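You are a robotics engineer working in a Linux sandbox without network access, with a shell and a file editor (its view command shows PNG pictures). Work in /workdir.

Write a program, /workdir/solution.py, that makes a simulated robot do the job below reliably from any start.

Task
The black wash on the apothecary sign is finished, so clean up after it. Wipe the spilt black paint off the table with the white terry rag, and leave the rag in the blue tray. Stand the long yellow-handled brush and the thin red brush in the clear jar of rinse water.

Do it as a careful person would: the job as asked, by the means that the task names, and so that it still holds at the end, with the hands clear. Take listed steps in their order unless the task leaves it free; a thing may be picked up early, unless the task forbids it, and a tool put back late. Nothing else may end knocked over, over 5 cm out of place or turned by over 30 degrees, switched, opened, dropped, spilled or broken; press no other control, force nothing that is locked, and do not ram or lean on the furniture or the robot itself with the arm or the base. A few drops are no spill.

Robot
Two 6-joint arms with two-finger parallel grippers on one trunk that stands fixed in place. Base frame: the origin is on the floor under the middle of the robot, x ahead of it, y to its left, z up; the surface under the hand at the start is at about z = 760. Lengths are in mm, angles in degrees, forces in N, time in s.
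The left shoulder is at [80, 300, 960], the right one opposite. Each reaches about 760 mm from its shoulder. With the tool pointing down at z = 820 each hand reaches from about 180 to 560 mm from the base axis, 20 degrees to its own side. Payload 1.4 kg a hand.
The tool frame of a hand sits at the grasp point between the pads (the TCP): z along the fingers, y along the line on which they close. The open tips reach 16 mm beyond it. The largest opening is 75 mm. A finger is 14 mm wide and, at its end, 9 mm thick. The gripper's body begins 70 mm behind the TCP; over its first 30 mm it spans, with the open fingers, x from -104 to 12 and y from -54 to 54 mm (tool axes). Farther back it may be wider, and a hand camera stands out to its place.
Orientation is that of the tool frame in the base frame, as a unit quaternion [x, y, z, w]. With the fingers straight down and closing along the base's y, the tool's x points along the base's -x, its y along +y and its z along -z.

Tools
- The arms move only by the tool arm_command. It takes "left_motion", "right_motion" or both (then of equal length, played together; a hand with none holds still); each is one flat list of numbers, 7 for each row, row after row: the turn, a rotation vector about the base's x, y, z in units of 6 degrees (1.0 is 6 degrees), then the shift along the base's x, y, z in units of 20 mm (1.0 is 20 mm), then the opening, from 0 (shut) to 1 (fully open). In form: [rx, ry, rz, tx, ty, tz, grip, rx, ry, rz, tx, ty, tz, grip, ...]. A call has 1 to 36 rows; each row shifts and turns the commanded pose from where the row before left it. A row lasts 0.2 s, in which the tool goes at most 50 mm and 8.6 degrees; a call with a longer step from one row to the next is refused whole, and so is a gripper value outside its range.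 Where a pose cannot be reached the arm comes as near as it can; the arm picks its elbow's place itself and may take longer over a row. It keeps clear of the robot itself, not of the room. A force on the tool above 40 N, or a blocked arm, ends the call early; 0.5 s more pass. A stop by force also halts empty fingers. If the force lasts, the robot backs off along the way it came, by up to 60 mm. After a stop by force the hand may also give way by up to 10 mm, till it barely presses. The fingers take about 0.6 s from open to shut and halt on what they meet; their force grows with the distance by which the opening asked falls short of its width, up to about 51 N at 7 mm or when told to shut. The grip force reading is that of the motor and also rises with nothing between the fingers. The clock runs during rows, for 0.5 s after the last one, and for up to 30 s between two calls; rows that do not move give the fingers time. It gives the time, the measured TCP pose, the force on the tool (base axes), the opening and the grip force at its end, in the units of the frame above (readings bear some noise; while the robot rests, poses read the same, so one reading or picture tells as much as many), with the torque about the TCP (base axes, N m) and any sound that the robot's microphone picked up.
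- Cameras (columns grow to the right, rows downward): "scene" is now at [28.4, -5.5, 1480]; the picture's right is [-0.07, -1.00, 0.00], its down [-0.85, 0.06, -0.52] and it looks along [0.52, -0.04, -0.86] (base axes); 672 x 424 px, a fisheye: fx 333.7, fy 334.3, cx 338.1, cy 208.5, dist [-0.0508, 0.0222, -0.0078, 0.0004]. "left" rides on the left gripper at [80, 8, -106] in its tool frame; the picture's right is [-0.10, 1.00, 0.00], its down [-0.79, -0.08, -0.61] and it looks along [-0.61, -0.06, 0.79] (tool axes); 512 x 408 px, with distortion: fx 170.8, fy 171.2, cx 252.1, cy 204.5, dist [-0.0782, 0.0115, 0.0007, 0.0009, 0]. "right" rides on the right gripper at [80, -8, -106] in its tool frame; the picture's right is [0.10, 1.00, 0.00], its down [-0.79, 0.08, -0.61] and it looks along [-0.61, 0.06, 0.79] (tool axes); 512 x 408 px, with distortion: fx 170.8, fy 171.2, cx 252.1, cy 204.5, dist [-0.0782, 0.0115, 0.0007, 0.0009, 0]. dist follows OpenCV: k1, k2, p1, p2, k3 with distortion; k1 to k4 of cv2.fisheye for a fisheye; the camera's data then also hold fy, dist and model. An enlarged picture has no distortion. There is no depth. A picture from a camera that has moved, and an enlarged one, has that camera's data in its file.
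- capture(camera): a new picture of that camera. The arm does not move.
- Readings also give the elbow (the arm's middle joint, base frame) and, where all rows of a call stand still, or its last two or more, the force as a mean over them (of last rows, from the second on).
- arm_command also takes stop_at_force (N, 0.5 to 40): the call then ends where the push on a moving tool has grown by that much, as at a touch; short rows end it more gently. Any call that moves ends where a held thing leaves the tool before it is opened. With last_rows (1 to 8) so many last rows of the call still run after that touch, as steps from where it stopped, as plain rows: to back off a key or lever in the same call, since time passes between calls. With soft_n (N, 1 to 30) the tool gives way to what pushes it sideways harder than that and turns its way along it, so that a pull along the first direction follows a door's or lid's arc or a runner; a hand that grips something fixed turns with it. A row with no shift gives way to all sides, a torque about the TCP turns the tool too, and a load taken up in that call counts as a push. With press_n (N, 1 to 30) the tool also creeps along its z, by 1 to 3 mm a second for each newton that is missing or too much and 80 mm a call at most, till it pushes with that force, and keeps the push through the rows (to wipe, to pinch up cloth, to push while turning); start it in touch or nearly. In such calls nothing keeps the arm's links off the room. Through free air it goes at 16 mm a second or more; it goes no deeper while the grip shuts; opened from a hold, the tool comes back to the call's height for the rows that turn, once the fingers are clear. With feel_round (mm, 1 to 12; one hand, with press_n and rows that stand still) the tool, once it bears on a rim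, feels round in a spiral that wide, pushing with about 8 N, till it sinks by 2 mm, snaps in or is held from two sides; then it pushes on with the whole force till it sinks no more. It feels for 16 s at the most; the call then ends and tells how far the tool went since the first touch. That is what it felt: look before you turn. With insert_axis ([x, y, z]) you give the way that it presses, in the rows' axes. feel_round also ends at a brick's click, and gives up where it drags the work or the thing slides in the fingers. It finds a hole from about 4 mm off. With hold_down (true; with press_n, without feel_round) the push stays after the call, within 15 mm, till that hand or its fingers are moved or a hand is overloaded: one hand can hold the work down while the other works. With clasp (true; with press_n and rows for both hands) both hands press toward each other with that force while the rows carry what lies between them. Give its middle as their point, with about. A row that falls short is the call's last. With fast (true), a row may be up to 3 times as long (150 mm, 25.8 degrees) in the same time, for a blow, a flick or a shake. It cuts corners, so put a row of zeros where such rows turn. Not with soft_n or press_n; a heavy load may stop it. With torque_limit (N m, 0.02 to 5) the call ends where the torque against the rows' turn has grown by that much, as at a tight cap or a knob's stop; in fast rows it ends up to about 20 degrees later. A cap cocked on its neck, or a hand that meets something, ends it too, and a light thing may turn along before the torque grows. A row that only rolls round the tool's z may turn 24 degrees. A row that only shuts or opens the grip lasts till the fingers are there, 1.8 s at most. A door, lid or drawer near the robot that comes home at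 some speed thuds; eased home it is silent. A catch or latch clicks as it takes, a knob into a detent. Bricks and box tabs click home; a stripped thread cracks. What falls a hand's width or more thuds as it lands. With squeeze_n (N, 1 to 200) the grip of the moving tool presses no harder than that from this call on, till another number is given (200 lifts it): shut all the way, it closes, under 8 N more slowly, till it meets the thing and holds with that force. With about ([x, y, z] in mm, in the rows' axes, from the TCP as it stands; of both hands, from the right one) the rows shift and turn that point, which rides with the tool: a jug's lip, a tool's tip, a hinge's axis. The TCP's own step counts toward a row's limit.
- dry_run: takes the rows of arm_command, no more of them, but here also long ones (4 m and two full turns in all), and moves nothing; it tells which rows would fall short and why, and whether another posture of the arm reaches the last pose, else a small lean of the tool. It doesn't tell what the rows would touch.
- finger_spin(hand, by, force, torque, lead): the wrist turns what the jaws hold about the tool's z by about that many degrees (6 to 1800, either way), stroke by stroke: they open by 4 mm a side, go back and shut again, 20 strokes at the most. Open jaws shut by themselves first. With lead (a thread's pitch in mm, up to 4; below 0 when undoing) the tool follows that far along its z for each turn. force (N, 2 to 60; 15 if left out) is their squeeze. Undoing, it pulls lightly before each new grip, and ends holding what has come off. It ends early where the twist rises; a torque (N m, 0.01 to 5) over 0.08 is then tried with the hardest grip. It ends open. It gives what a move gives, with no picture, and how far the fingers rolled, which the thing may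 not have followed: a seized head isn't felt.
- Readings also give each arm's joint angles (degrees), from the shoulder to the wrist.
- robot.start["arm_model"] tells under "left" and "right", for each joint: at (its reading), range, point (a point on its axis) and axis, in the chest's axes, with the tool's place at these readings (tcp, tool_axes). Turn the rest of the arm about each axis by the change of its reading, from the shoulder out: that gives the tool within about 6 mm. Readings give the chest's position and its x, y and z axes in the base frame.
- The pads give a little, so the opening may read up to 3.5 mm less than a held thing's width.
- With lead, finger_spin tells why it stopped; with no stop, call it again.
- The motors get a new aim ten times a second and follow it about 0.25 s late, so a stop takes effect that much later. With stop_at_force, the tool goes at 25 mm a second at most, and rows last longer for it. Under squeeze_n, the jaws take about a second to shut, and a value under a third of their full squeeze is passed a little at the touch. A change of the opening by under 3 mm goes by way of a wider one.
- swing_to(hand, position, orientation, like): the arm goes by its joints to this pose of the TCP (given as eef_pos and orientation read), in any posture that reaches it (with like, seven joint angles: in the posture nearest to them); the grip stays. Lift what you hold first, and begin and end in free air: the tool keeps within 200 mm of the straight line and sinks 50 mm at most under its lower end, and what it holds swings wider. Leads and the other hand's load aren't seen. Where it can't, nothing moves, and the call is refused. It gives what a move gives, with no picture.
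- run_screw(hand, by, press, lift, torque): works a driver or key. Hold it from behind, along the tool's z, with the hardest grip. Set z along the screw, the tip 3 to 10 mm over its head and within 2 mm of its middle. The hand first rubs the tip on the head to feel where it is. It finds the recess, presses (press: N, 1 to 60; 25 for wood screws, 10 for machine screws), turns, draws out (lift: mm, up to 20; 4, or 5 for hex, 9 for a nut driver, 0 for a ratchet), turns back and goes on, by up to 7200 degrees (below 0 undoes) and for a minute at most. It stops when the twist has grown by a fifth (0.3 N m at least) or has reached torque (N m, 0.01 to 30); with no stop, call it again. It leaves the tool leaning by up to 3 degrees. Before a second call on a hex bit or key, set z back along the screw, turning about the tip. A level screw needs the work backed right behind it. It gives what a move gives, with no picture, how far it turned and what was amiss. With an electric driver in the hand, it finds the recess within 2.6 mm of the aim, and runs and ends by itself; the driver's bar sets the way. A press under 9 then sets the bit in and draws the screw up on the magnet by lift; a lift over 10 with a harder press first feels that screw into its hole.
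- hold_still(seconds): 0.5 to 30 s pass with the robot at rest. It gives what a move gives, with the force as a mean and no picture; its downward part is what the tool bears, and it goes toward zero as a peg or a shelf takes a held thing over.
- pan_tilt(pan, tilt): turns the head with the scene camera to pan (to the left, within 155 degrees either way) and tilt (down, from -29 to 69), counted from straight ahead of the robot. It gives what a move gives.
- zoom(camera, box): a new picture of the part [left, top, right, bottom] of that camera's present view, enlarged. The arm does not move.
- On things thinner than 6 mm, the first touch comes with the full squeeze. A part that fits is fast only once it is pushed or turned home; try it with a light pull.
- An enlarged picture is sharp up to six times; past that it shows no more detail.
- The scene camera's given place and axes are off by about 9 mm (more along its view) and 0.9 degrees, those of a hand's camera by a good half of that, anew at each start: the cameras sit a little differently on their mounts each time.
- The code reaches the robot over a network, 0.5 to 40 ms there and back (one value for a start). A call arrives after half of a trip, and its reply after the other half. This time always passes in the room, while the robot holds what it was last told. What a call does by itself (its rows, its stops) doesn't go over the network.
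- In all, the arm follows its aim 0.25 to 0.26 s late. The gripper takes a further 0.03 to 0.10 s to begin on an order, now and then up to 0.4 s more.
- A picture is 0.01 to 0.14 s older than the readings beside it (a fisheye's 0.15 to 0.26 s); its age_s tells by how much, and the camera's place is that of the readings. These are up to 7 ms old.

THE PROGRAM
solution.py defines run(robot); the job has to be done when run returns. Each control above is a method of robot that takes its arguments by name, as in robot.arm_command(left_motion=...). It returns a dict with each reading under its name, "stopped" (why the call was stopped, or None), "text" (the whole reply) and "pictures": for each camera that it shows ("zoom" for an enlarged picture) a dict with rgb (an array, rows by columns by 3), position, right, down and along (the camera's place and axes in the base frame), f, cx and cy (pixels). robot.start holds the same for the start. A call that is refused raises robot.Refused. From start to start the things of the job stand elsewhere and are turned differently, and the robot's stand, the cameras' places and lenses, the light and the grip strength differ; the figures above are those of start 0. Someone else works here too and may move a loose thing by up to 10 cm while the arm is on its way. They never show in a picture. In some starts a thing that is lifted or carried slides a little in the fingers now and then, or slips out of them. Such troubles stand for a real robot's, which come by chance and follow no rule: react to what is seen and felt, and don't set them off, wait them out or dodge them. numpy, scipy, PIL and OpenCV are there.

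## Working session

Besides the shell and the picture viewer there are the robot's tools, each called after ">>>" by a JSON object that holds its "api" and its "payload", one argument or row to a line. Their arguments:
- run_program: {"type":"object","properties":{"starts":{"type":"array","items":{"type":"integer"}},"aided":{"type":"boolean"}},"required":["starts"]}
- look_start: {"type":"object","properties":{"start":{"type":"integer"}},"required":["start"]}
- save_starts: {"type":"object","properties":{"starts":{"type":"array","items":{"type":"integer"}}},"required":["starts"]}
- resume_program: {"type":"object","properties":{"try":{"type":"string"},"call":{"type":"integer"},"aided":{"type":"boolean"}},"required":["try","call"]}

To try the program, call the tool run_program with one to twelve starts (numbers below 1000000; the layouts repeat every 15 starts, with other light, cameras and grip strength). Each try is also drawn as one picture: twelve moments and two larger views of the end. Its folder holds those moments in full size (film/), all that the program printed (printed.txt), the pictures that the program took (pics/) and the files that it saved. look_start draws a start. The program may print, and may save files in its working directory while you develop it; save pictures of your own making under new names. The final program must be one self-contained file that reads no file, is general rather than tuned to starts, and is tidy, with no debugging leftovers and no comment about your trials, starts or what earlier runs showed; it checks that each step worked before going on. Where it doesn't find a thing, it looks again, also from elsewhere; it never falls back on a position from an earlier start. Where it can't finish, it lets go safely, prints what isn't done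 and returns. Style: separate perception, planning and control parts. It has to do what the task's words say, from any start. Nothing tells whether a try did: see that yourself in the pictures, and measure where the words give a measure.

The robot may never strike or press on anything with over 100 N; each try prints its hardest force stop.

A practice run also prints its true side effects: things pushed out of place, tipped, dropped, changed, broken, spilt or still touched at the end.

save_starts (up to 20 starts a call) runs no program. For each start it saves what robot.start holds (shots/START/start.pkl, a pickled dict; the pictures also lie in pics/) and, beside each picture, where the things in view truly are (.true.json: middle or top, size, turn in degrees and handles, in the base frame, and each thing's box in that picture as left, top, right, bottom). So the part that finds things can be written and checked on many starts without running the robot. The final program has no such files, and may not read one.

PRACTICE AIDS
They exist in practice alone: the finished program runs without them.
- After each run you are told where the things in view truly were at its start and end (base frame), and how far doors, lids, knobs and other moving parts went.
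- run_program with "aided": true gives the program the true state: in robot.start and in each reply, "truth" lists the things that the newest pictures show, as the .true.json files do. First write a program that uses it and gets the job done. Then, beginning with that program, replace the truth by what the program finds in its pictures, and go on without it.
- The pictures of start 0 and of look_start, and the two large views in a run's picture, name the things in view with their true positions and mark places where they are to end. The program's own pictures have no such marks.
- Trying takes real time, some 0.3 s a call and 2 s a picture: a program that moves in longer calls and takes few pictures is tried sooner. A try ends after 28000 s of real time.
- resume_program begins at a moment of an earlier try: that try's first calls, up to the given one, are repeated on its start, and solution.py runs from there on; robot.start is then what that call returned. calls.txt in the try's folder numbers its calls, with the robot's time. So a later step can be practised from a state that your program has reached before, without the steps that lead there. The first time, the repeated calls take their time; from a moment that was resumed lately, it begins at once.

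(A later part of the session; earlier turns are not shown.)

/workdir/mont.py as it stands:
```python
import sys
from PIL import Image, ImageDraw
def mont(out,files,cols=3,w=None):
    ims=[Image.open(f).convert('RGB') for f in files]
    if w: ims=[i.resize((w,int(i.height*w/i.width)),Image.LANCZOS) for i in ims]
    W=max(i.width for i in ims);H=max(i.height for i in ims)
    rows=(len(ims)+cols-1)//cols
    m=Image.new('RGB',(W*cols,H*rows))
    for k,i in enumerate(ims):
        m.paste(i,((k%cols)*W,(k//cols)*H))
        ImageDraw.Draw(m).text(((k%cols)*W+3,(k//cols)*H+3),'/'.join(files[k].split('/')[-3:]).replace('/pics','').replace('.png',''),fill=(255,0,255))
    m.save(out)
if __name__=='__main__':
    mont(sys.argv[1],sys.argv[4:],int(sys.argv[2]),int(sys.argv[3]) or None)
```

>>> {"api": "run_program", "payload": {
  "starts": [143,144,301,302,303,304,305,306,307,311,313,315]
}}

```text
start 143: the program ran to its end; ended at 210 s after 151 calls; force stops 0; side effects: none; picture: runs/040_start143/film.png
truly, at the start (base frame, mm): terry rag middle [657.0, 80.0, 769.0]; sorting tray top [334.0, -43.0, 762.0], turned -8.0 degrees; flat paint brush middle [588.0, -346.0, 767.0], turned 63.0 degrees; water jar middle [480.0, -260.0, 825.0], turned -90.0 degrees; detail brush middle [479.0, 218.0, 763.0], turned 138.0 degrees; tube cap middle [548.0, 392.0, 784.0], turned 93.0 degrees; tube cap middle [627.0, -375.0, 784.0], turned 92.0 degrees; lamp black paint tube middle [631.0, 396.0, 773.0], turned 93.0 degrees; tube cap middle [553.0, 495.0, 784.0], turned 87.0 degrees; sorting tray middle [334.0, -43.0, 772.0], turned -5.0 degrees; tube cap middle [543.0, 563.0, 784.0], turned 92.0 degrees; antique gold paint tube middle [636.0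, 490.0, 773.0], turned 87.0 degrees; pearl grey paint tube middle [710.0, -373.0, 773.0], turned 92.0 degrees; copper paint tube middle [626.0, 567.0, 773.0], turned 92.0 degrees; apothecary sign middle [736.0, -161.0, 766.0], turned -90.0 degrees; tube cap middle [548.0, 650.0, 784.0], turned 90.0 degrees
truly, at the end (base frame, mm): terry rag middle [312.0, -40.0, 779.0]; sorting tray top [334.0, -43.0, 762.0], turned -8.0 degrees; flat paint brush middle [523.0, -242.0, 907.0], turned -158.0 degrees; water jar middle [480.0, -260.0, 825.0], turned -90.0 degrees; detail brush middle [469.0, -273.0, 843.0], turned 107.0 degrees
All done.

start 144: the program ran to its end; ended at 218 s after 149 calls; force stops 0; side effects: none; picture: runs/040_start144/film.png
truly, at the start (base frame, mm): terry rag middle [607.0, 130.0, 769.0]; sorting tray top [266.0, -242.0, 762.0], turned 92.0 degrees; flat paint brush middle [538.0, -296.0, 767.0], turned 63.0 degrees; water jar middle [430.0, -210.0, 825.0], turned -90.0 degrees; detail brush middle [291.0, 155.0, 763.0], turned 151.0 degrees; sorting tray middle [266.0, -242.0, 772.0], turned 95.0 degrees; tube cap middle [498.0, 442.0, 784.0], turned 93.0 degrees; lamp black paint tube middle [581.0, 446.0, 773.0], turned 93.0 degrees; tube cap middle [503.0, 545.0, 784.0], turned 87.0 degrees; tube cap middle [577.0, -325.0, 784.0], turned 92.0 degrees; antique gold paint tube middle [586.0, 540.0, 773.0], turned 87.0 degrees; tube cap middle [493.0, 613.0, 784.0], turned 92.0 degrees; pearl grey paint tube middle [660.0, -323.0, 773.0], turned 92.0 degrees; copper paint tube middle [576.0, 617.0, 773.0], turned 92.0 degrees; paint palette middle [743.0, 162.0, 766.0], turned -90.0 degrees; felt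 scrap middle [790.0, 287.0, 772.0]
truly, at the end (base frame, mm): terry rag middle [259.0, -243.0, 779.0]; sorting tray top [266.0, -242.0, 762.0], turned 92.0 degrees; flat paint brush middle [476.0, -199.0, 906.0], turned -163.0 degrees; water jar middle [430.0, -210.0, 825.0], turned -90.0 degrees; detail brush middle [421.0, -219.0, 841.0], turned 96.0 degrees; tube cap middle [493.0, 613.0, 784.0], turned 92.0 degrees; sorting tray middle [266.0, -242.0, 772.0], turned 95.0 degrees
All done.

start 301: the program ran to its end; ended at 213 s after 153 calls; force stops 0; side effects: none; picture: runs/040_start301/film.png
truly, at the start (base frame, mm): terry rag middle [657.0, 130.0, 769.0]; sorting tray top [346.0, -37.0, 762.0], turned 100.0 degrees; flat paint brush middle [588.0, -296.0, 767.0], turned 63.0 degrees; water jar middle [436.0, -308.0, 825.0], turned -92.0 degrees; detail brush middle [362.0, 163.0, 763.0], turned 148.0 degrees; tube cap middle [548.0, 442.0, 784.0], turned 93.0 degrees; lamp black paint tube middle [631.0, 446.0, 773.0], turned 93.0 degrees; sorting tray middle [346.0, -37.0, 772.0], turned 103.0 degrees; tube cap middle [553.0, 545.0, 784.0], turned 87.0 degrees; tube cap middle [627.0, -325.0, 784.0], turned 92.0 degrees; antique gold paint tube middle [636.0, 540.0, 773.0], turned 87.0 degrees; tube cap middle [543.0, 613.0, 784.0], turned 92.0 degrees; copper paint tube middle [626.0, 617.0, 773.0], turned 92.0 degrees; pearl grey paint tube middle [710.0, -323.0, 773.0], turned 92.0 degrees; tube cap middle [548.0, 700.0, 784.0], turned 90.0 degrees; paint palette middle [793.0, 162.0, 766.0], turned -90.0 degrees
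truly, at the end (base frame, mm): terry rag middle [352.0, -30.0, 782.0]; sorting tray top [346.0, -37.0, 762.0], turned 100.0 degrees; flat paint brush middle [483.0, -307.0, 907.0], turned 177.0 degrees; water jar middle [436.0, -308.0, 825.0], turned -92.0 degrees; detail brush middle [447.0, -295.0, 843.0], turned 173.0 degrees
truly, parts that move: dryer dial turns from 0 (shut) to 120 (open) degrees: 0 at the start, 0 to 0 on the way, 0 at the end
All done.

start 302: the program ran to its end; ended at 247 s after 179 calls; force stops 0; side effects: none; picture: runs/040_start302/film.png
truly, at the start (base frame, mm): terry rag middle [607.0, 130.0, 769.0]; sorting tray top [290.0, -84.0, 762.0], turned 86.0 degrees; flat paint brush middle [538.0, -296.0, 767.0], turned 63.0 degrees; water jar middle [430.0, -210.0, 825.0], turned -90.0 degrees; detail brush middle [333.0, 161.0, 763.0], turned -46.0 degrees; tube cap middle [498.0, 442.0, 784.0], turned 93.0 degrees; sorting tray middle [290.0, -84.0, 772.0], turned 89.0 degrees; lamp black paint tube middle [581.0, 446.0, 773.0], turned 93.0 degrees; tube cap middle [503.0, 545.0, 784.0], turned 87.0 degrees; tube cap middle [577.0, -325.0, 784.0], turned 92.0 degrees; antique gold paint tube middle [586.0, 540.0, 773.0], turned 87.0 degrees; tube cap middle [493.0, 613.0, 784.0], turned 92.0 degrees; pearl grey paint tube middle [660.0, -323.0, 773.0], turned 92.0 degrees; copper paint tube middle [576.0, 617.0, 773.0], turned 92.0 degrees; paint palette middle [743.0, 162.0, 766.0], turned -90.0 degrees; felt scrap middle [790.0, 287.0, 772.0]
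truly, at the end (base frame, mm): terry rag middle [280.0, -54.0, 780.0]; sorting tray top [290.0, -84.0, 762.0], turned 86.0 degrees; flat paint brush middle [474.0, -193.0, 907.0], turned -159.0 degrees; water jar middle [430.0, -210.0, 825.0], turned -90.0 degrees; detail brush middle [447.0, -221.0, 843.0], turned -147.0 degrees
All done.

start 303: the program ran to its end; ended at 242 s after 185 calls; force stops 0; side effects: none; picture: runs/040_start303/film.png
truly, at the start (base frame, mm): terry rag middle [408.0, 521.0, 769.0]; sorting tray top [330.0, 125.0, 762.0], turned 122.0 degrees; flat paint brush middle [661.0, 171.0, 767.0], turned 108.0 degrees; water jar middle [559.0, 41.0, 825.0], turned -38.0 degrees; detail brush middle [238.0, 433.0, 763.0], turned -126.0 degrees; sorting tray middle [330.0, 125.0, 772.0], turned 125.0 degrees; apothecary sign middle [634.0, 407.0, 766.0], turned -45.0 degrees; felt sheet middle [656.0, 420.0, 761.0]; tube cap middle [708.0, 178.0, 784.0], turned 137.0 degrees; paint palette middle [481.0, 640.0, 766.0], turned -45.0 degrees; pearl grey paint tube middle [766.0, 238.0, 773.0], turned 137.0 degrees
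truly, at the end (base frame, mm): terry rag middle [333.0, 125.0, 779.0]; sorting tray top [330.0, 125.0, 762.0], turned 122.0 degrees; flat paint brush middle [578.0, -1.0, 905.0], turned 112.0 degrees; water jar middle [559.0, 41.0, 825.0], turned -38.0 degrees; detail brush middle [580.0, 36.0, 843.0], turned 100.0 degrees; tube cap middle [111.0, 665.0, 784.0], turned 138.0 degrees; tube cap middle [41.0, 741.0, 784.0], turned 132.0 degrees; lamp black paint tube middle [166.0, 726.0, 773.0], turned 138.0 degrees; antique gold paint tube middle [103.0, 796.0, 773.0], turned 132.0 degrees; tube cap middle [-14.0, 782.0, 784.0], turned 137.0 degrees; copper paint tube middle [42.0, 843.0, 773.0], turned 137.0 degrees; tube cap middle [-72.0, 847.0, 784.0], turned 135.0 degrees; olive green paint tube middle [-14.0, 906.0, 773.0], turned 135.0 degrees; felt scrap middle [427.0, 761.0, 772.0]; paint palette middle [481.0, 640.0, 766.0], turned -45.0 degrees
All done.

start 304: the program ran to its end; ended at 219 s after 151 calls; force stops 0; side effects: none; picture: runs/040_start304/film.png
truly, at the start (base frame, mm): terry rag middle [607.0, 230.0, 769.0]; sorting tray top [293.0, -51.0, 762.0], turned -29.0 degrees; flat paint brush middle [538.0, -196.0, 767.0], turned 63.0 degrees; water jar middle [372.0, -231.0, 825.0], turned 63.0 degrees; detail brush middle [305.0, 203.0, 763.0], turned 88.0 degrees; tube cap middle [577.0, -225.0, 784.0], turned 92.0 degrees; pearl grey paint tube middle [660.0, -223.0, 773.0], turned 92.0 degrees; tube cap middle [498.0, 542.0, 784.0], turned 93.0 degrees; lamp black paint tube middle [581.0, 546.0, 773.0], turned 93.0 degrees; dragonfly middle [800.0, -201.0, 762.0], turned -89.0 degrees; sorting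 tray middle [293.0, -51.0, 772.0], turned -26.0 degrees; apothecary sign middle [686.0, -11.0, 766.0], turned -90.0 degrees; paint palette middle [743.0, 262.0, 766.0], turned -90.0 degrees; felt sheet middle [711.0, -17.0, 761.0]; tube cap middle [503.0, 645.0, 784.0], turned 87.0 degrees; plain butterfly middle [867.0, -193.0, 763.0], turned -90.0 degrees
truly, at the end (base frame, mm): terry rag middle [255.0, -32.0, 777.0]; sorting tray top [293.0, -51.0, 762.0], turned -29.0 degrees; flat paint brush middle [365.0, -276.0, 906.0], turned 87.0 degrees; water jar middle [372.0, -231.0, 825.0], turned 63.0 degrees; detail brush middle [394.0, -250.0, 851.0], turned 127.0 degrees
truly, parts that move: dryer dial turns from 0 (shut) to 120 (open) degrees: 0 at the start, 0 to 0 on the way, 0 at the end
All done.

start 305: the program ran to its end; ended at 204 s after 150 calls; force stops 0; side effects: none; picture: runs/040_start305/film.png
truly, at the start (base frame, mm): terry rag middle [657.0, 80.0, 769.0]; sorting tray top [334.0, -65.0, 762.0], turned -13.0 degrees; flat paint brush middle [588.0, -346.0, 767.0], turned 63.0 degrees; water jar middle [390.0, -244.0, 825.0], turned -4.0 degrees; detail brush middle [485.0, 285.0, 763.0], turned -154.0 degrees; tube cap middle [548.0, 392.0, 784.0], turned 93.0 degrees; sorting tray middle [334.0, -65.0, 772.0], turned -10.0 degrees; lamp black paint tube middle [631.0, 396.0, 773.0], turned 93.0 degrees; tube cap middle [553.0, 495.0, 784.0], turned 87.0 degrees; antique gold paint tube middle [636.0, 490.0, 773.0], turned 87.0 degrees; tube cap middle [543.0, 563.0, 784.0], turned 92.0 degrees; tube cap middle [627.0, -375.0, 784.0], turned 92.0 degrees; copper paint tube middle [626.0, 567.0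, 773.0], turned 92.0 degrees; tube cap middle [548.0, 650.0, 784.0], turned 90.0 degrees; pearl grey paint tube middle [710.0, -373.0, 773.0], turned 92.0 degrees; olive green paint tube middle [631.0, 650.0, 773.0], turned 90.0 degrees
truly, at the end (base frame, mm): terry rag middle [319.0, -57.0, 783.0]; sorting tray top [334.0, -65.0, 762.0], turned -13.0 degrees; flat paint brush middle [437.0, -242.0, 907.0], turned -177.0 degrees; water jar middle [390.0, -244.0, 825.0], turned -4.0 degrees; detail brush middle [376.0, -248.0, 841.0], turned 77.0 degrees
truly, parts that move: dryer dial turns from 0 (shut) to 120 (open) degrees: 0 at the start, 0 to 0 on the way, 0 at the end
All done.

start 306: the program ran to its end; ended at 239 s after 173 calls; force stops 0; side effects: none; picture: runs/040_start306/film.png
truly, at the start (base frame, mm): terry rag middle [607.0, 130.0, 769.0]; sorting tray top [250.0, -188.0, 762.0], turned -94.0 degrees; flat paint brush middle [538.0, -296.0, 767.0], turned 63.0 degrees; water jar middle [430.0, -210.0, 825.0], turned -90.0 degrees; detail brush middle [303.0, 241.0, 763.0], turned 50.0 degrees; sorting tray middle [250.0, -188.0, 772.0], turned -91.0 degrees; tube cap middle [498.0, 442.0, 784.0], turned 93.0 degrees; lamp black paint tube middle [581.0, 446.0, 773.0], turned 93.0 degrees; tube cap middle [503.0, 545.0, 784.0], turned 87.0 degrees; tube cap middle [577.0, -325.0, 784.0], turned 92.0 degrees; antique gold paint tube middle [586.0, 540.0, 773.0], turned 87.0 degrees; tube cap middle [493.0, 613.0, 784.0], turned 92.0 degrees; pearl grey paint tube middle [660.0, -323.0, 773.0], turned 92.0 degrees; copper paint tube middle [576.0, 617.0, 773.0], turned 92.0 degrees; paint palette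 middle [743.0, 162.0, 766.0], turned -90.0 degrees; felt scrap middle [790.0, 287.0, 772.0]
truly, at the end (base frame, mm): terry rag middle [254.0, -210.0, 783.0]; sorting tray top [250.0, -188.0, 762.0], turned -94.0 degrees; flat paint brush middle [477.0, -221.0, 907.0], turned 168.0 degrees; water jar middle [430.0, -210.0, 825.0], turned -90.0 degrees; detail brush middle [443.0, -200.0, 847.0], turned 128.0 degrees; tube cap middle [493.0, 613.0, 784.0], turned 92.0 degrees; tube cap middle [503.0, 545.0, 784.0], turned 87.0 degrees; tube cap middle [498.0, 700.0, 784.0], turned 90.0 degrees
Looking again: the fingers missed the red brush
All done.

start 307: the program ran to its end; ended at 211 s after 148 calls; force stops 0; side effects: none; picture: runs/040_start307/film.png
truly, at the start (base frame, mm): terry rag middle [657.0, 80.0, 769.0]; sorting tray top [326.0, -97.0, 762.0], turned 176.0 degrees; flat paint brush middle [588.0, -346.0, 767.0], turned 63.0 degrees; water jar middle [371.0, -266.0, 825.0], turned 7.0 degrees; detail brush middle [495.0, 200.0, 763.0], turned 98.0 degrees; tube cap middle [627.0, -375.0, 784.0], turned 92.0 degrees; pearl grey paint tube middle [710.0, -373.0, 773.0], turned 92.0 degrees; lamp black paint tube middle [631.0, 396.0, 773.0], turned 93.0 degrees; tube cap middle [553.0, 495.0, 784.0], turned 87.0 degrees; sorting tray middle [326.0, -97.0, 772.0], turned 179.0 degrees; apothecary sign middle [736.0, -161.0, 766.0], turned -90.0 degrees; felt sheet middle [761.0, -167.0, 761.0]; antique gold paint tube middle [636.0, 490.0, 773.0], turned 87.0 degrees; tube cap middle [543.0, 563.0, 784.0], turned 92.0 degrees; copper paint tube middle [626.0, 567.0, 773.0], turned 92.0 degrees; dragonfly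 middle [850.0, -351.0, 762.0], turned -89.0 degrees
truly, at the end (base frame, mm): terry rag middle [319.0, -103.0, 778.0]; sorting tray top [326.0, -97.0, 762.0], turned 176.0 degrees; flat paint brush middle [418.0, -260.0, 906.0], turned -174.0 degrees; water jar middle [371.0, -266.0, 825.0], turned 7.0 degrees; detail brush middle [358.0, -271.0, 841.0], turned 76.0 degrees
All done.

start 311: the program ran to its end; ended at 211 s after 149 calls; force stops 0; side effects: none; picture: runs/040_start311/film.png
truly, at the start (base frame, mm): terry rag middle [657.0, 130.0, 769.0]; sorting tray top [332.0, -135.0, 762.0], turned 85.0 degrees; flat paint brush middle [588.0, -296.0, 767.0], turned 63.0 degrees; water jar middle [480.0, -210.0, 825.0], turned -90.0 degrees; detail brush middle [464.0, 224.0, 763.0], turned -97.0 degrees; sorting tray middle [332.0, -135.0, 772.0], turned 88.0 degrees; tube cap middle [627.0, -325.0, 784.0], turned 92.0 degrees; lamp black paint tube middle [631.0, 446.0, 773.0], turned 93.0 degrees; tube cap middle [553.0, 545.0, 784.0], turned 87.0 degrees; pearl grey paint tube middle [710.0, -323.0, 773.0], turned 92.0 degrees; antique gold paint tube middle [636.0, 540.0, 773.0], turned 87.0 degrees; tube cap middle [543.0, 613.0, 784.0], turned 92.0 degrees; apothecary sign middle [736.0, -111.0, 766.0], turned -90.0 degrees; copper paint tube middle [626.0, 617.0, 773.0], turned 92.0 degrees; felt sheet middle [761.0, -117.0, 761.0]; paint palette middle [793.0, 162.0, 766.0], turned -90.0 degrees
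truly, at the end (base frame, mm): terry rag middle [337.0, -140.0, 778.0]; sorting tray top [332.0, -135.0, 762.0], turned 85.0 degrees; flat paint brush middle [527.0, -219.0, 906.0], turned 169.0 degrees; water jar middle [480.0, -210.0, 825.0], turned -90.0 degrees; detail brush middle [495.0, -197.0, 843.0], turned 157.0 degrees
truly, parts that move: dryer dial turns from 0 (shut) to 120 (open) degrees: 0 at the start, 0 to 0 on the way, 0 at the end
All done.

start 313: the program ran to its end; ended at 201 s after 142 calls; force stops 0; side effects: none; picture: runs/040_start313/film.png
truly, at the start (base frame, mm): terry rag middle [657.0, 30.0, 769.0]; sorting tray top [323.0, -186.0, 762.0], turned 87.0 degrees; flat paint brush middle [588.0, -396.0, 767.0], turned 63.0 degrees; water jar middle [480.0, -310.0, 825.0], turned -90.0 degrees; detail brush middle [426.0, 15.0, 763.0], turned -157.0 degrees; sorting tray middle [323.0, -186.0, 772.0], turned 90.0 degrees; tube cap middle [548.0, 342.0, 784.0], turned 93.0 degrees; lamp black paint tube middle [631.0, 346.0, 773.0], turned 93.0 degrees; tube cap middle [543.0, 513.0, 784.0], turned 92.0 degrees; tube cap middle [627.0, -425.0, 784.0], turned 92.0 degrees; antique gold paint tube middle [636.0, 440.0, 773.0], turned 87.0 degrees; copper paint tube middle [626.0, 517.0, 773.0], turned 92.0 degrees; pearl grey paint tube middle [710.0, -423.0, 773.0], turned 92.0 degrees; tube cap middle [548.0, 600.0, 784.0], turned 90.0 degrees; apothecary sign middle [736.0, -211.0, 766.0], turned -90.0 degrees; olive green paint tube middle [631.0, 600.0, 773.0], turned 90.0 degrees
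truly, at the end (base frame, mm): terry rag middle [325.0, -181.0, 783.0]; flat paint brush middle [526.0, -313.0, 905.0], turned 178.0 degrees; water jar middle [480.0, -310.0, 825.0], turned -89.0 degrees; detail brush middle [509.0, -302.0, 852.0], turned 177.0 degrees
truly, parts that move: dryer dial turns from 0 (shut) to 120 (open) degrees: 0 at the start, 0 to 0 on the way, 0 at the end
All done.

start 315: the program ran to its end; ended at 215 s after 151 calls; force stops 0; side effects: none; picture: runs/040_start315/film.png
truly, at the start (base frame, mm): terry rag middle [607.0, 130.0, 769.0]; sorting tray top [278.0, -61.0, 762.0], turned -169.0 degrees; flat paint brush middle [538.0, -296.0, 767.0], turned 63.0 degrees; water jar middle [353.0, -240.0, 825.0], turned -42.0 degrees; detail brush middle [387.0, 251.0, 763.0], turned -78.0 degrees; tube cap middle [577.0, -325.0, 784.0], turned 92.0 degrees; pearl grey paint tube middle [660.0, -323.0, 773.0], turned 92.0 degrees; tube cap middle [498.0, 442.0, 784.0], turned 93.0 degrees; lamp black paint tube middle [581.0, 446.0, 773.0], turned 93.0 degrees; apothecary sign middle [686.0, -111.0, 766.0], turned -90.0 degrees; tube cap middle [503.0, 545.0, 784.0], turned 87.0 degrees; felt sheet middle [711.0, -117.0, 761.0]; antique gold paint tube middle [586.0, 540.0, 773.0], turned 87.0 degrees; dragonfly middle [800.0, -301.0, 762.0], turned -89.0 degrees; tube cap middle [493.0, 613.0, 784.0], turned 92.0 degrees; sorting tray middle [278.0, -61.0, 772.0], turned -166.0 degrees
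truly, at the end (base frame, mm): terry rag middle [288.0, -57.0, 779.0]; sorting tray top [278.0, -61.0, 762.0], turned -169.0 degrees; flat paint brush middle [399.0, -231.0, 906.0], turned -166.0 degrees; water jar middle [353.0, -240.0, 825.0], turned -42.0 degrees; detail brush middle [376.0, -222.0, 850.0], turned 169.0 degrees; tube cap middle [493.0, 613.0, 784.0], turned 92.0 degrees; tube cap middle [503.0, 545.0, 784.0], turned 87.0 degrees; tube cap middle [498.0, 700.0, 784.0], turned 90.0 degrees; tube cap middle [498.0, 442.0, 784.0], turned 93.0 degrees
All done.
```

```bash
cd /workdir && F=""; for s in 143 144 301 302 303 304; do F="$F $(ls runs/040_start$s/pics/*zoom.png | tail -3)"; done; python mont.py view/e1.png 6 300 $F; F=""; for s in 305 306 307 311 313 315; do F="$F $(ls runs/040_start$s/pics/*zoom.png | tail -3)"; done; python mont.py view/e2.png 6 300 $F; for s in 143 144 301 302 303 304 305 306 307 311 313 315; do echo "$s: $(cat runs/040_start$s/printed.txt | tr '\n' '|') $(grep -ic 'thud' runs/040_start$s/calls.txt) $(md5sum < runs/040_start$s/solution.py)"; done; md5sum solution.py
```

```text
143: All done.| 0 5295fc3af54194f7a71985d99e67ea27  -
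144: All done.| 0 5295fc3af54194f7a71985d99e67ea27  -
301: All done.| 0 5295fc3af54194f7a71985d99e67ea27  -
302: All done.| 0 5295fc3af54194f7a71985d99e67ea27  -
303: All done.| 0 5295fc3af54194f7a71985d99e67ea27  -
304: All done.| 0 5295fc3af54194f7a71985d99e67ea27  -
305: All done.| 0 5295fc3af54194f7a71985d99e67ea27  -
306: Looking again: the fingers missed the red brush|All done.| 0 5295fc3af54194f7a71985d99e67ea27  -
307: All done.| 0 5295fc3af54194f7a71985d99e67ea27  -
311: All done.| 0 5295fc3af54194f7a71985d99e67ea27  -
313: All done.| 0 5295fc3af54194f7a71985d99e67ea27  -
315: All done.| 0 5295fc3af54194f7a71985d99e67ea27  -
5295fc3af54194f7a71985d99e67ea27  solution.py
```

View /workdir/view/e1.png

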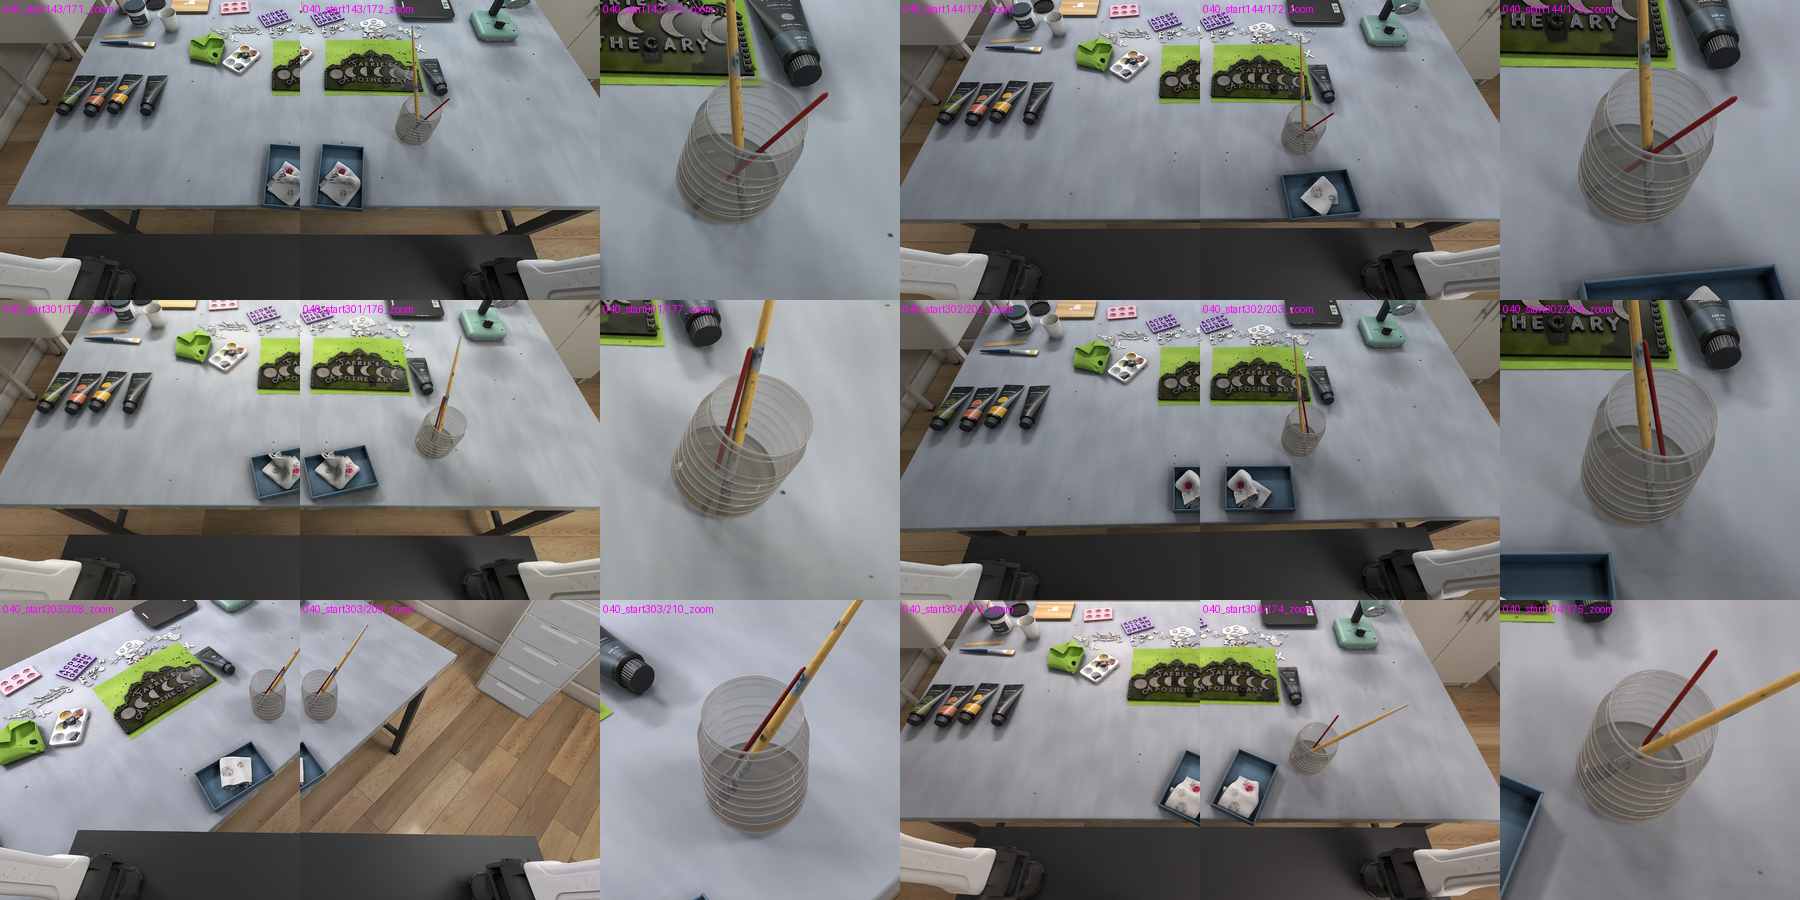

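View /workdir/view/e2.png

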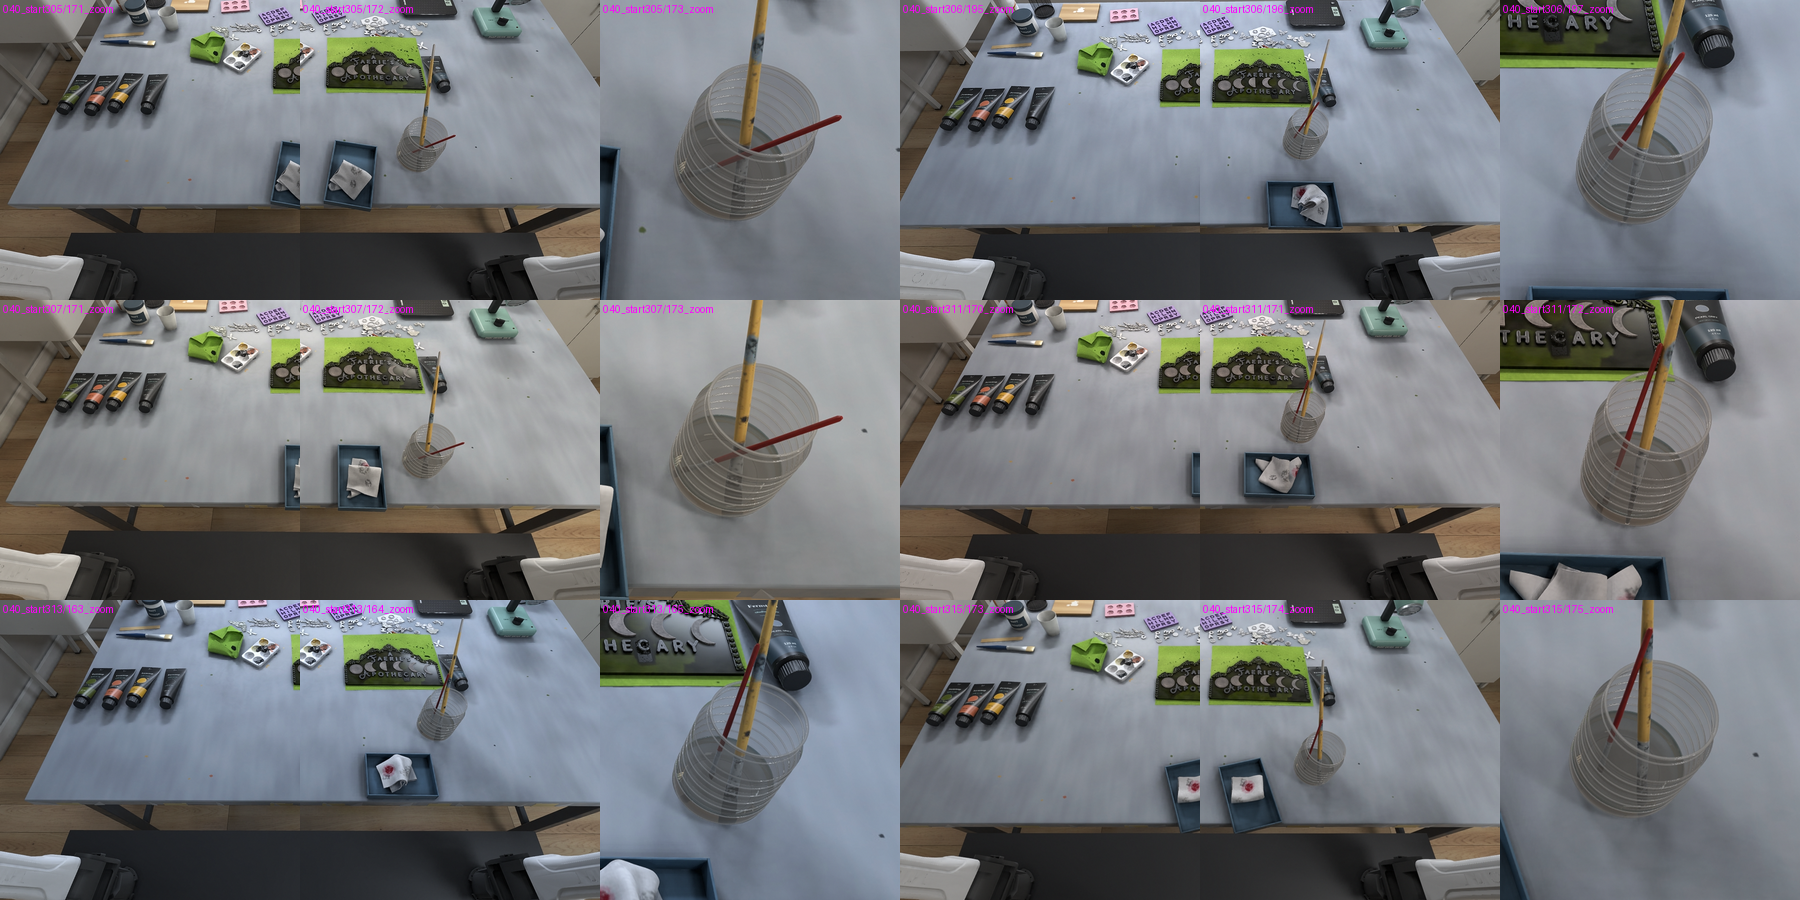

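```bash
cd /workdir && for s in 144 306 311; do ls runs/040_start$s/pics/*zoom.png | head -3; done; F=""; for s in 144 311; do F="$F $(ls runs/040_start$s/pics/*zoom.png | head -2) $(ls runs/040_start$s/pics/*zoom.png | tail -3 | head -2)"; done; python mont.py view/e3.png 4 450 $F; grep -nE "open\(|imread|imwrite|pickle|np\.load|np\.save|truth|start [0-9]|trial|TODO|debug|import os|sleep" solution.py; sed -n 1,30p solution.py; grep -n "^# ---\|^# ===" -A1 solution.py | head -60
```

```text
runs/040_start144/pics/007_zoom.png
runs/040_start144/pics/008_zoom.png
runs/040_start144/pics/009_zoom.png
runs/040_start306/pics/007_zoom.png
runs/040_start306/pics/008_zoom.png
runs/040_start306/pics/009_zoom.png
runs/040_start311/pics/007_zoom.png
runs/040_start311/pics/008_zoom.png
runs/040_start311/pics/009_zoom.png
"""Clean up after the black wash: wipe the spill with the rag, leave the rag in the tray,
and stand both brushes, bristles down, in the jar of rinse water.

The parts are geometry, perception, planning, control and the job that ties them together.
Lengths are in mm and angles in degrees, in the robot's base frame.
"""
from collections import Counter, namedtuple
from contextlib import suppress
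from dataclasses import dataclass
from functools import partial
from itertools import product

import cv2
import numpy as np
from scipy import ndimage
from scipy.optimize import least_squares
from scipy.spatial.transform import Rotation

# ======================================================================================
# Geometry: the things of the job, the arms' kinematics and the robot's shape
# ======================================================================================

TABLE_Z = 760.0
UP = np.array([0.0, 0.0, 1.0])
CLOSING_LINE = np.array([0.0, 1.0, 0.0])

JAR_RADIUS, JAR_RIM_RADIUS, JAR_HEIGHT, JAR_FLOOR = 53.0, 47.0, 130.0, 5.0
TRAY_HALF, TRAY_HEIGHT = np.array([90.0, 60.0]), 25.0

HANDS = ("left", "right")
19:# ======================================================================================
20-# Geometry: the things of the job, the arms' kinematics and the robot's shape
21:# ======================================================================================
22-
--
182:# ======================================================================================
183-# Perception: pictures, and flat charts of them, in colours relative to the bare table
184:# ======================================================================================
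185-
--
343:# ======================================================================================
344-# Perception: finding the things of the job
345:# ======================================================================================
346-
--
645:# ======================================================================================
646-# Perception: checking on things whose place is roughly known
647:# ======================================================================================
648-
--
768:# ======================================================================================
769-# Planning: hand poses and routes that keep clear of what is on the table
770:# ======================================================================================
771-
--
1189:# ======================================================================================
1190-# Control: moving the arms and taking pictures
1191:# ======================================================================================
1192-
--
1406:# ======================================================================================
1407-# The job: keeping track of the table
1408:# ======================================================================================
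1409-
--
1553:# ======================================================================================
1554-# The job: its steps
1555:# ======================================================================================
1556-
```

View /workdir/view/e3.png

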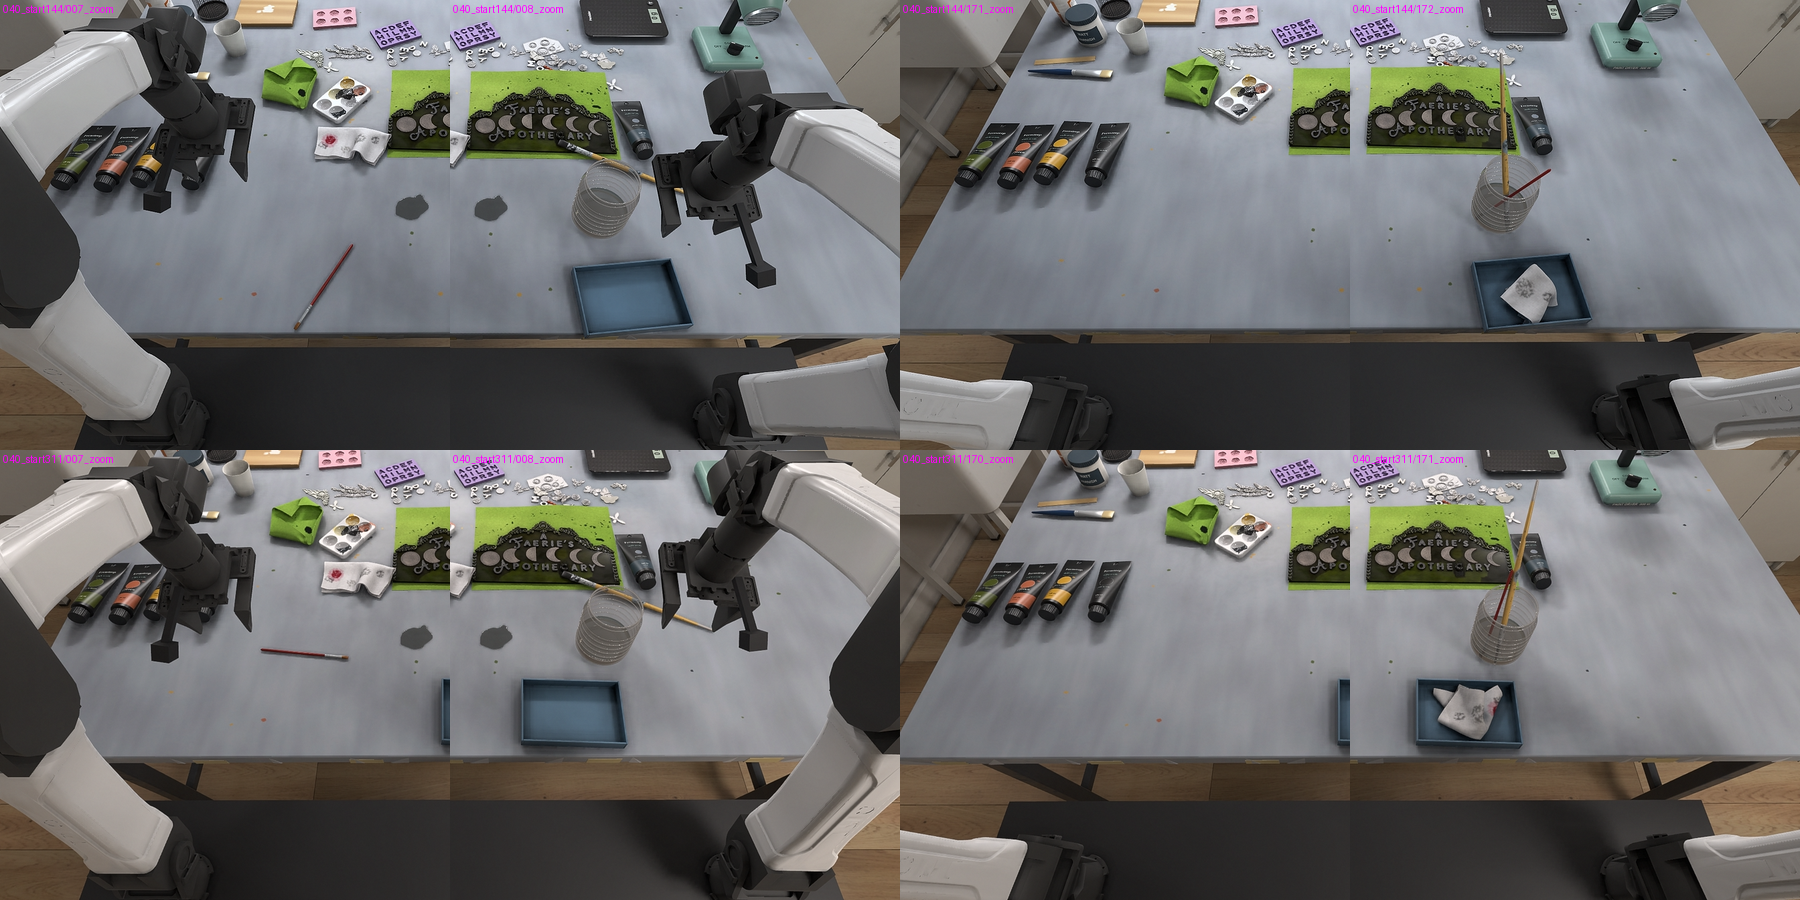

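```bash
cd /workdir && python - <<'E'
from PIL import Image, ImageDraw
import glob
S=[143,144,301,302,304,305,306,307,311,313,315]
W=330
m=Image.new('RGB',(W*6,W*2))
for k,s in enumerate(S):
    f=sorted(glob.glob(f'runs/040_start{s}/pics/*zoom.png'))[1]
    im=Image.open(f).convert('RGB');w,h=im.size
    c=im.crop((0,int(h*.33),int(w*.36),int(h*.69))).resize((W,W),Image.LANCZOS)
    ImageDraw.Draw(c).text((3,3),str(s),fill=(255,0,255))
    m.paste(c,((k%6)*W,(k//6)*W))
f=sorted(glob.glob('runs/040_start144/pics/*zoom.png'))[1]
im=Image.open(f).convert('RGB');w,h=im.size
m.paste(im.crop((int(w*.02),int(h*.42),int(w*.16),int(h*.56))).resize((W,W),Image.LANCZOS),(5*W,W))
m.save('view/e4.png')
E
```

```text
(no output)
```

View /workdir/view/e4.png

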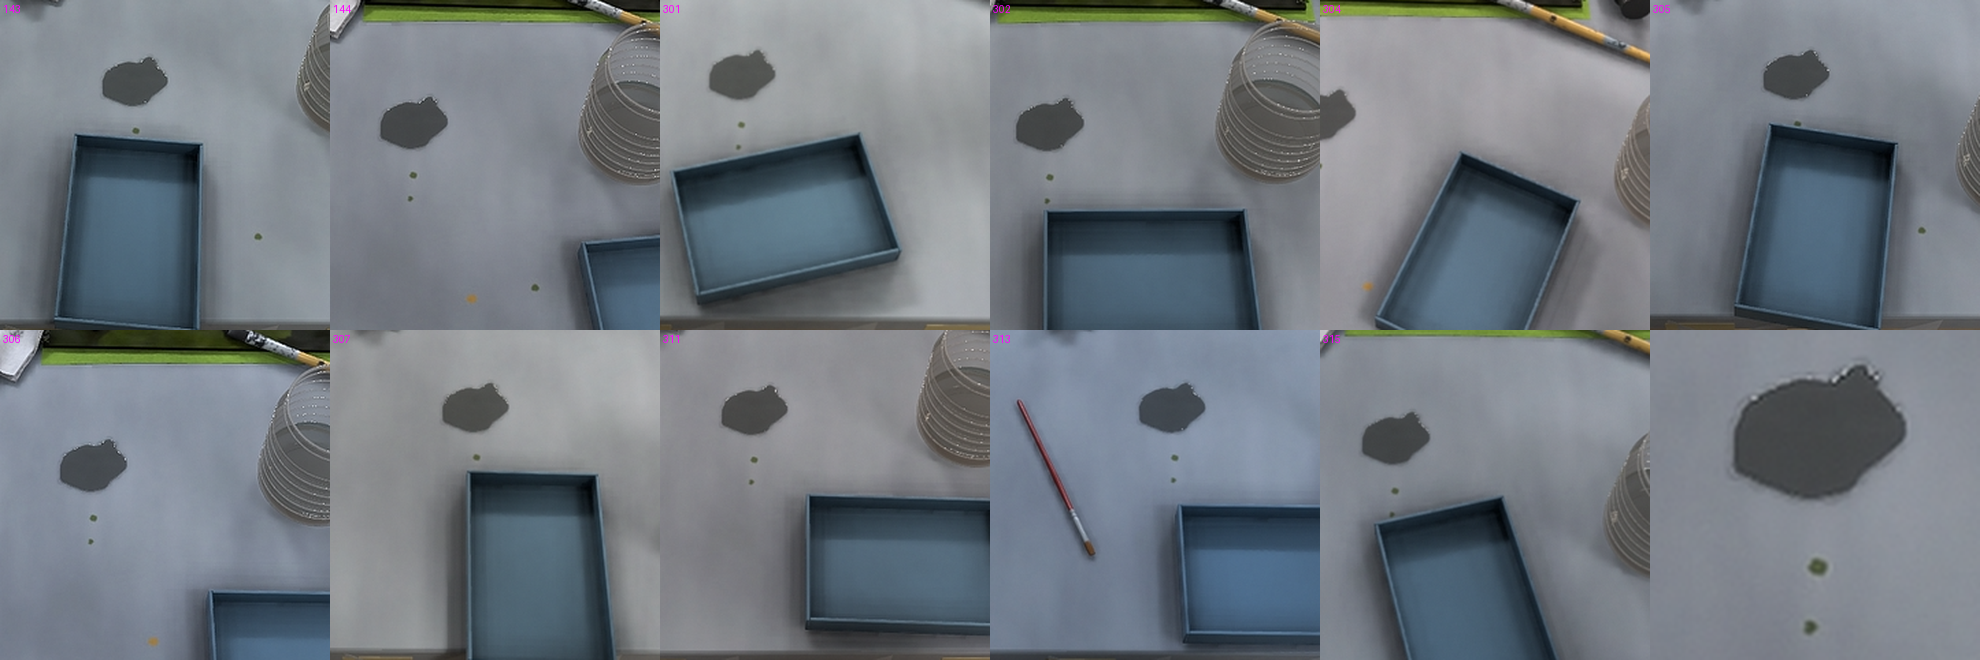

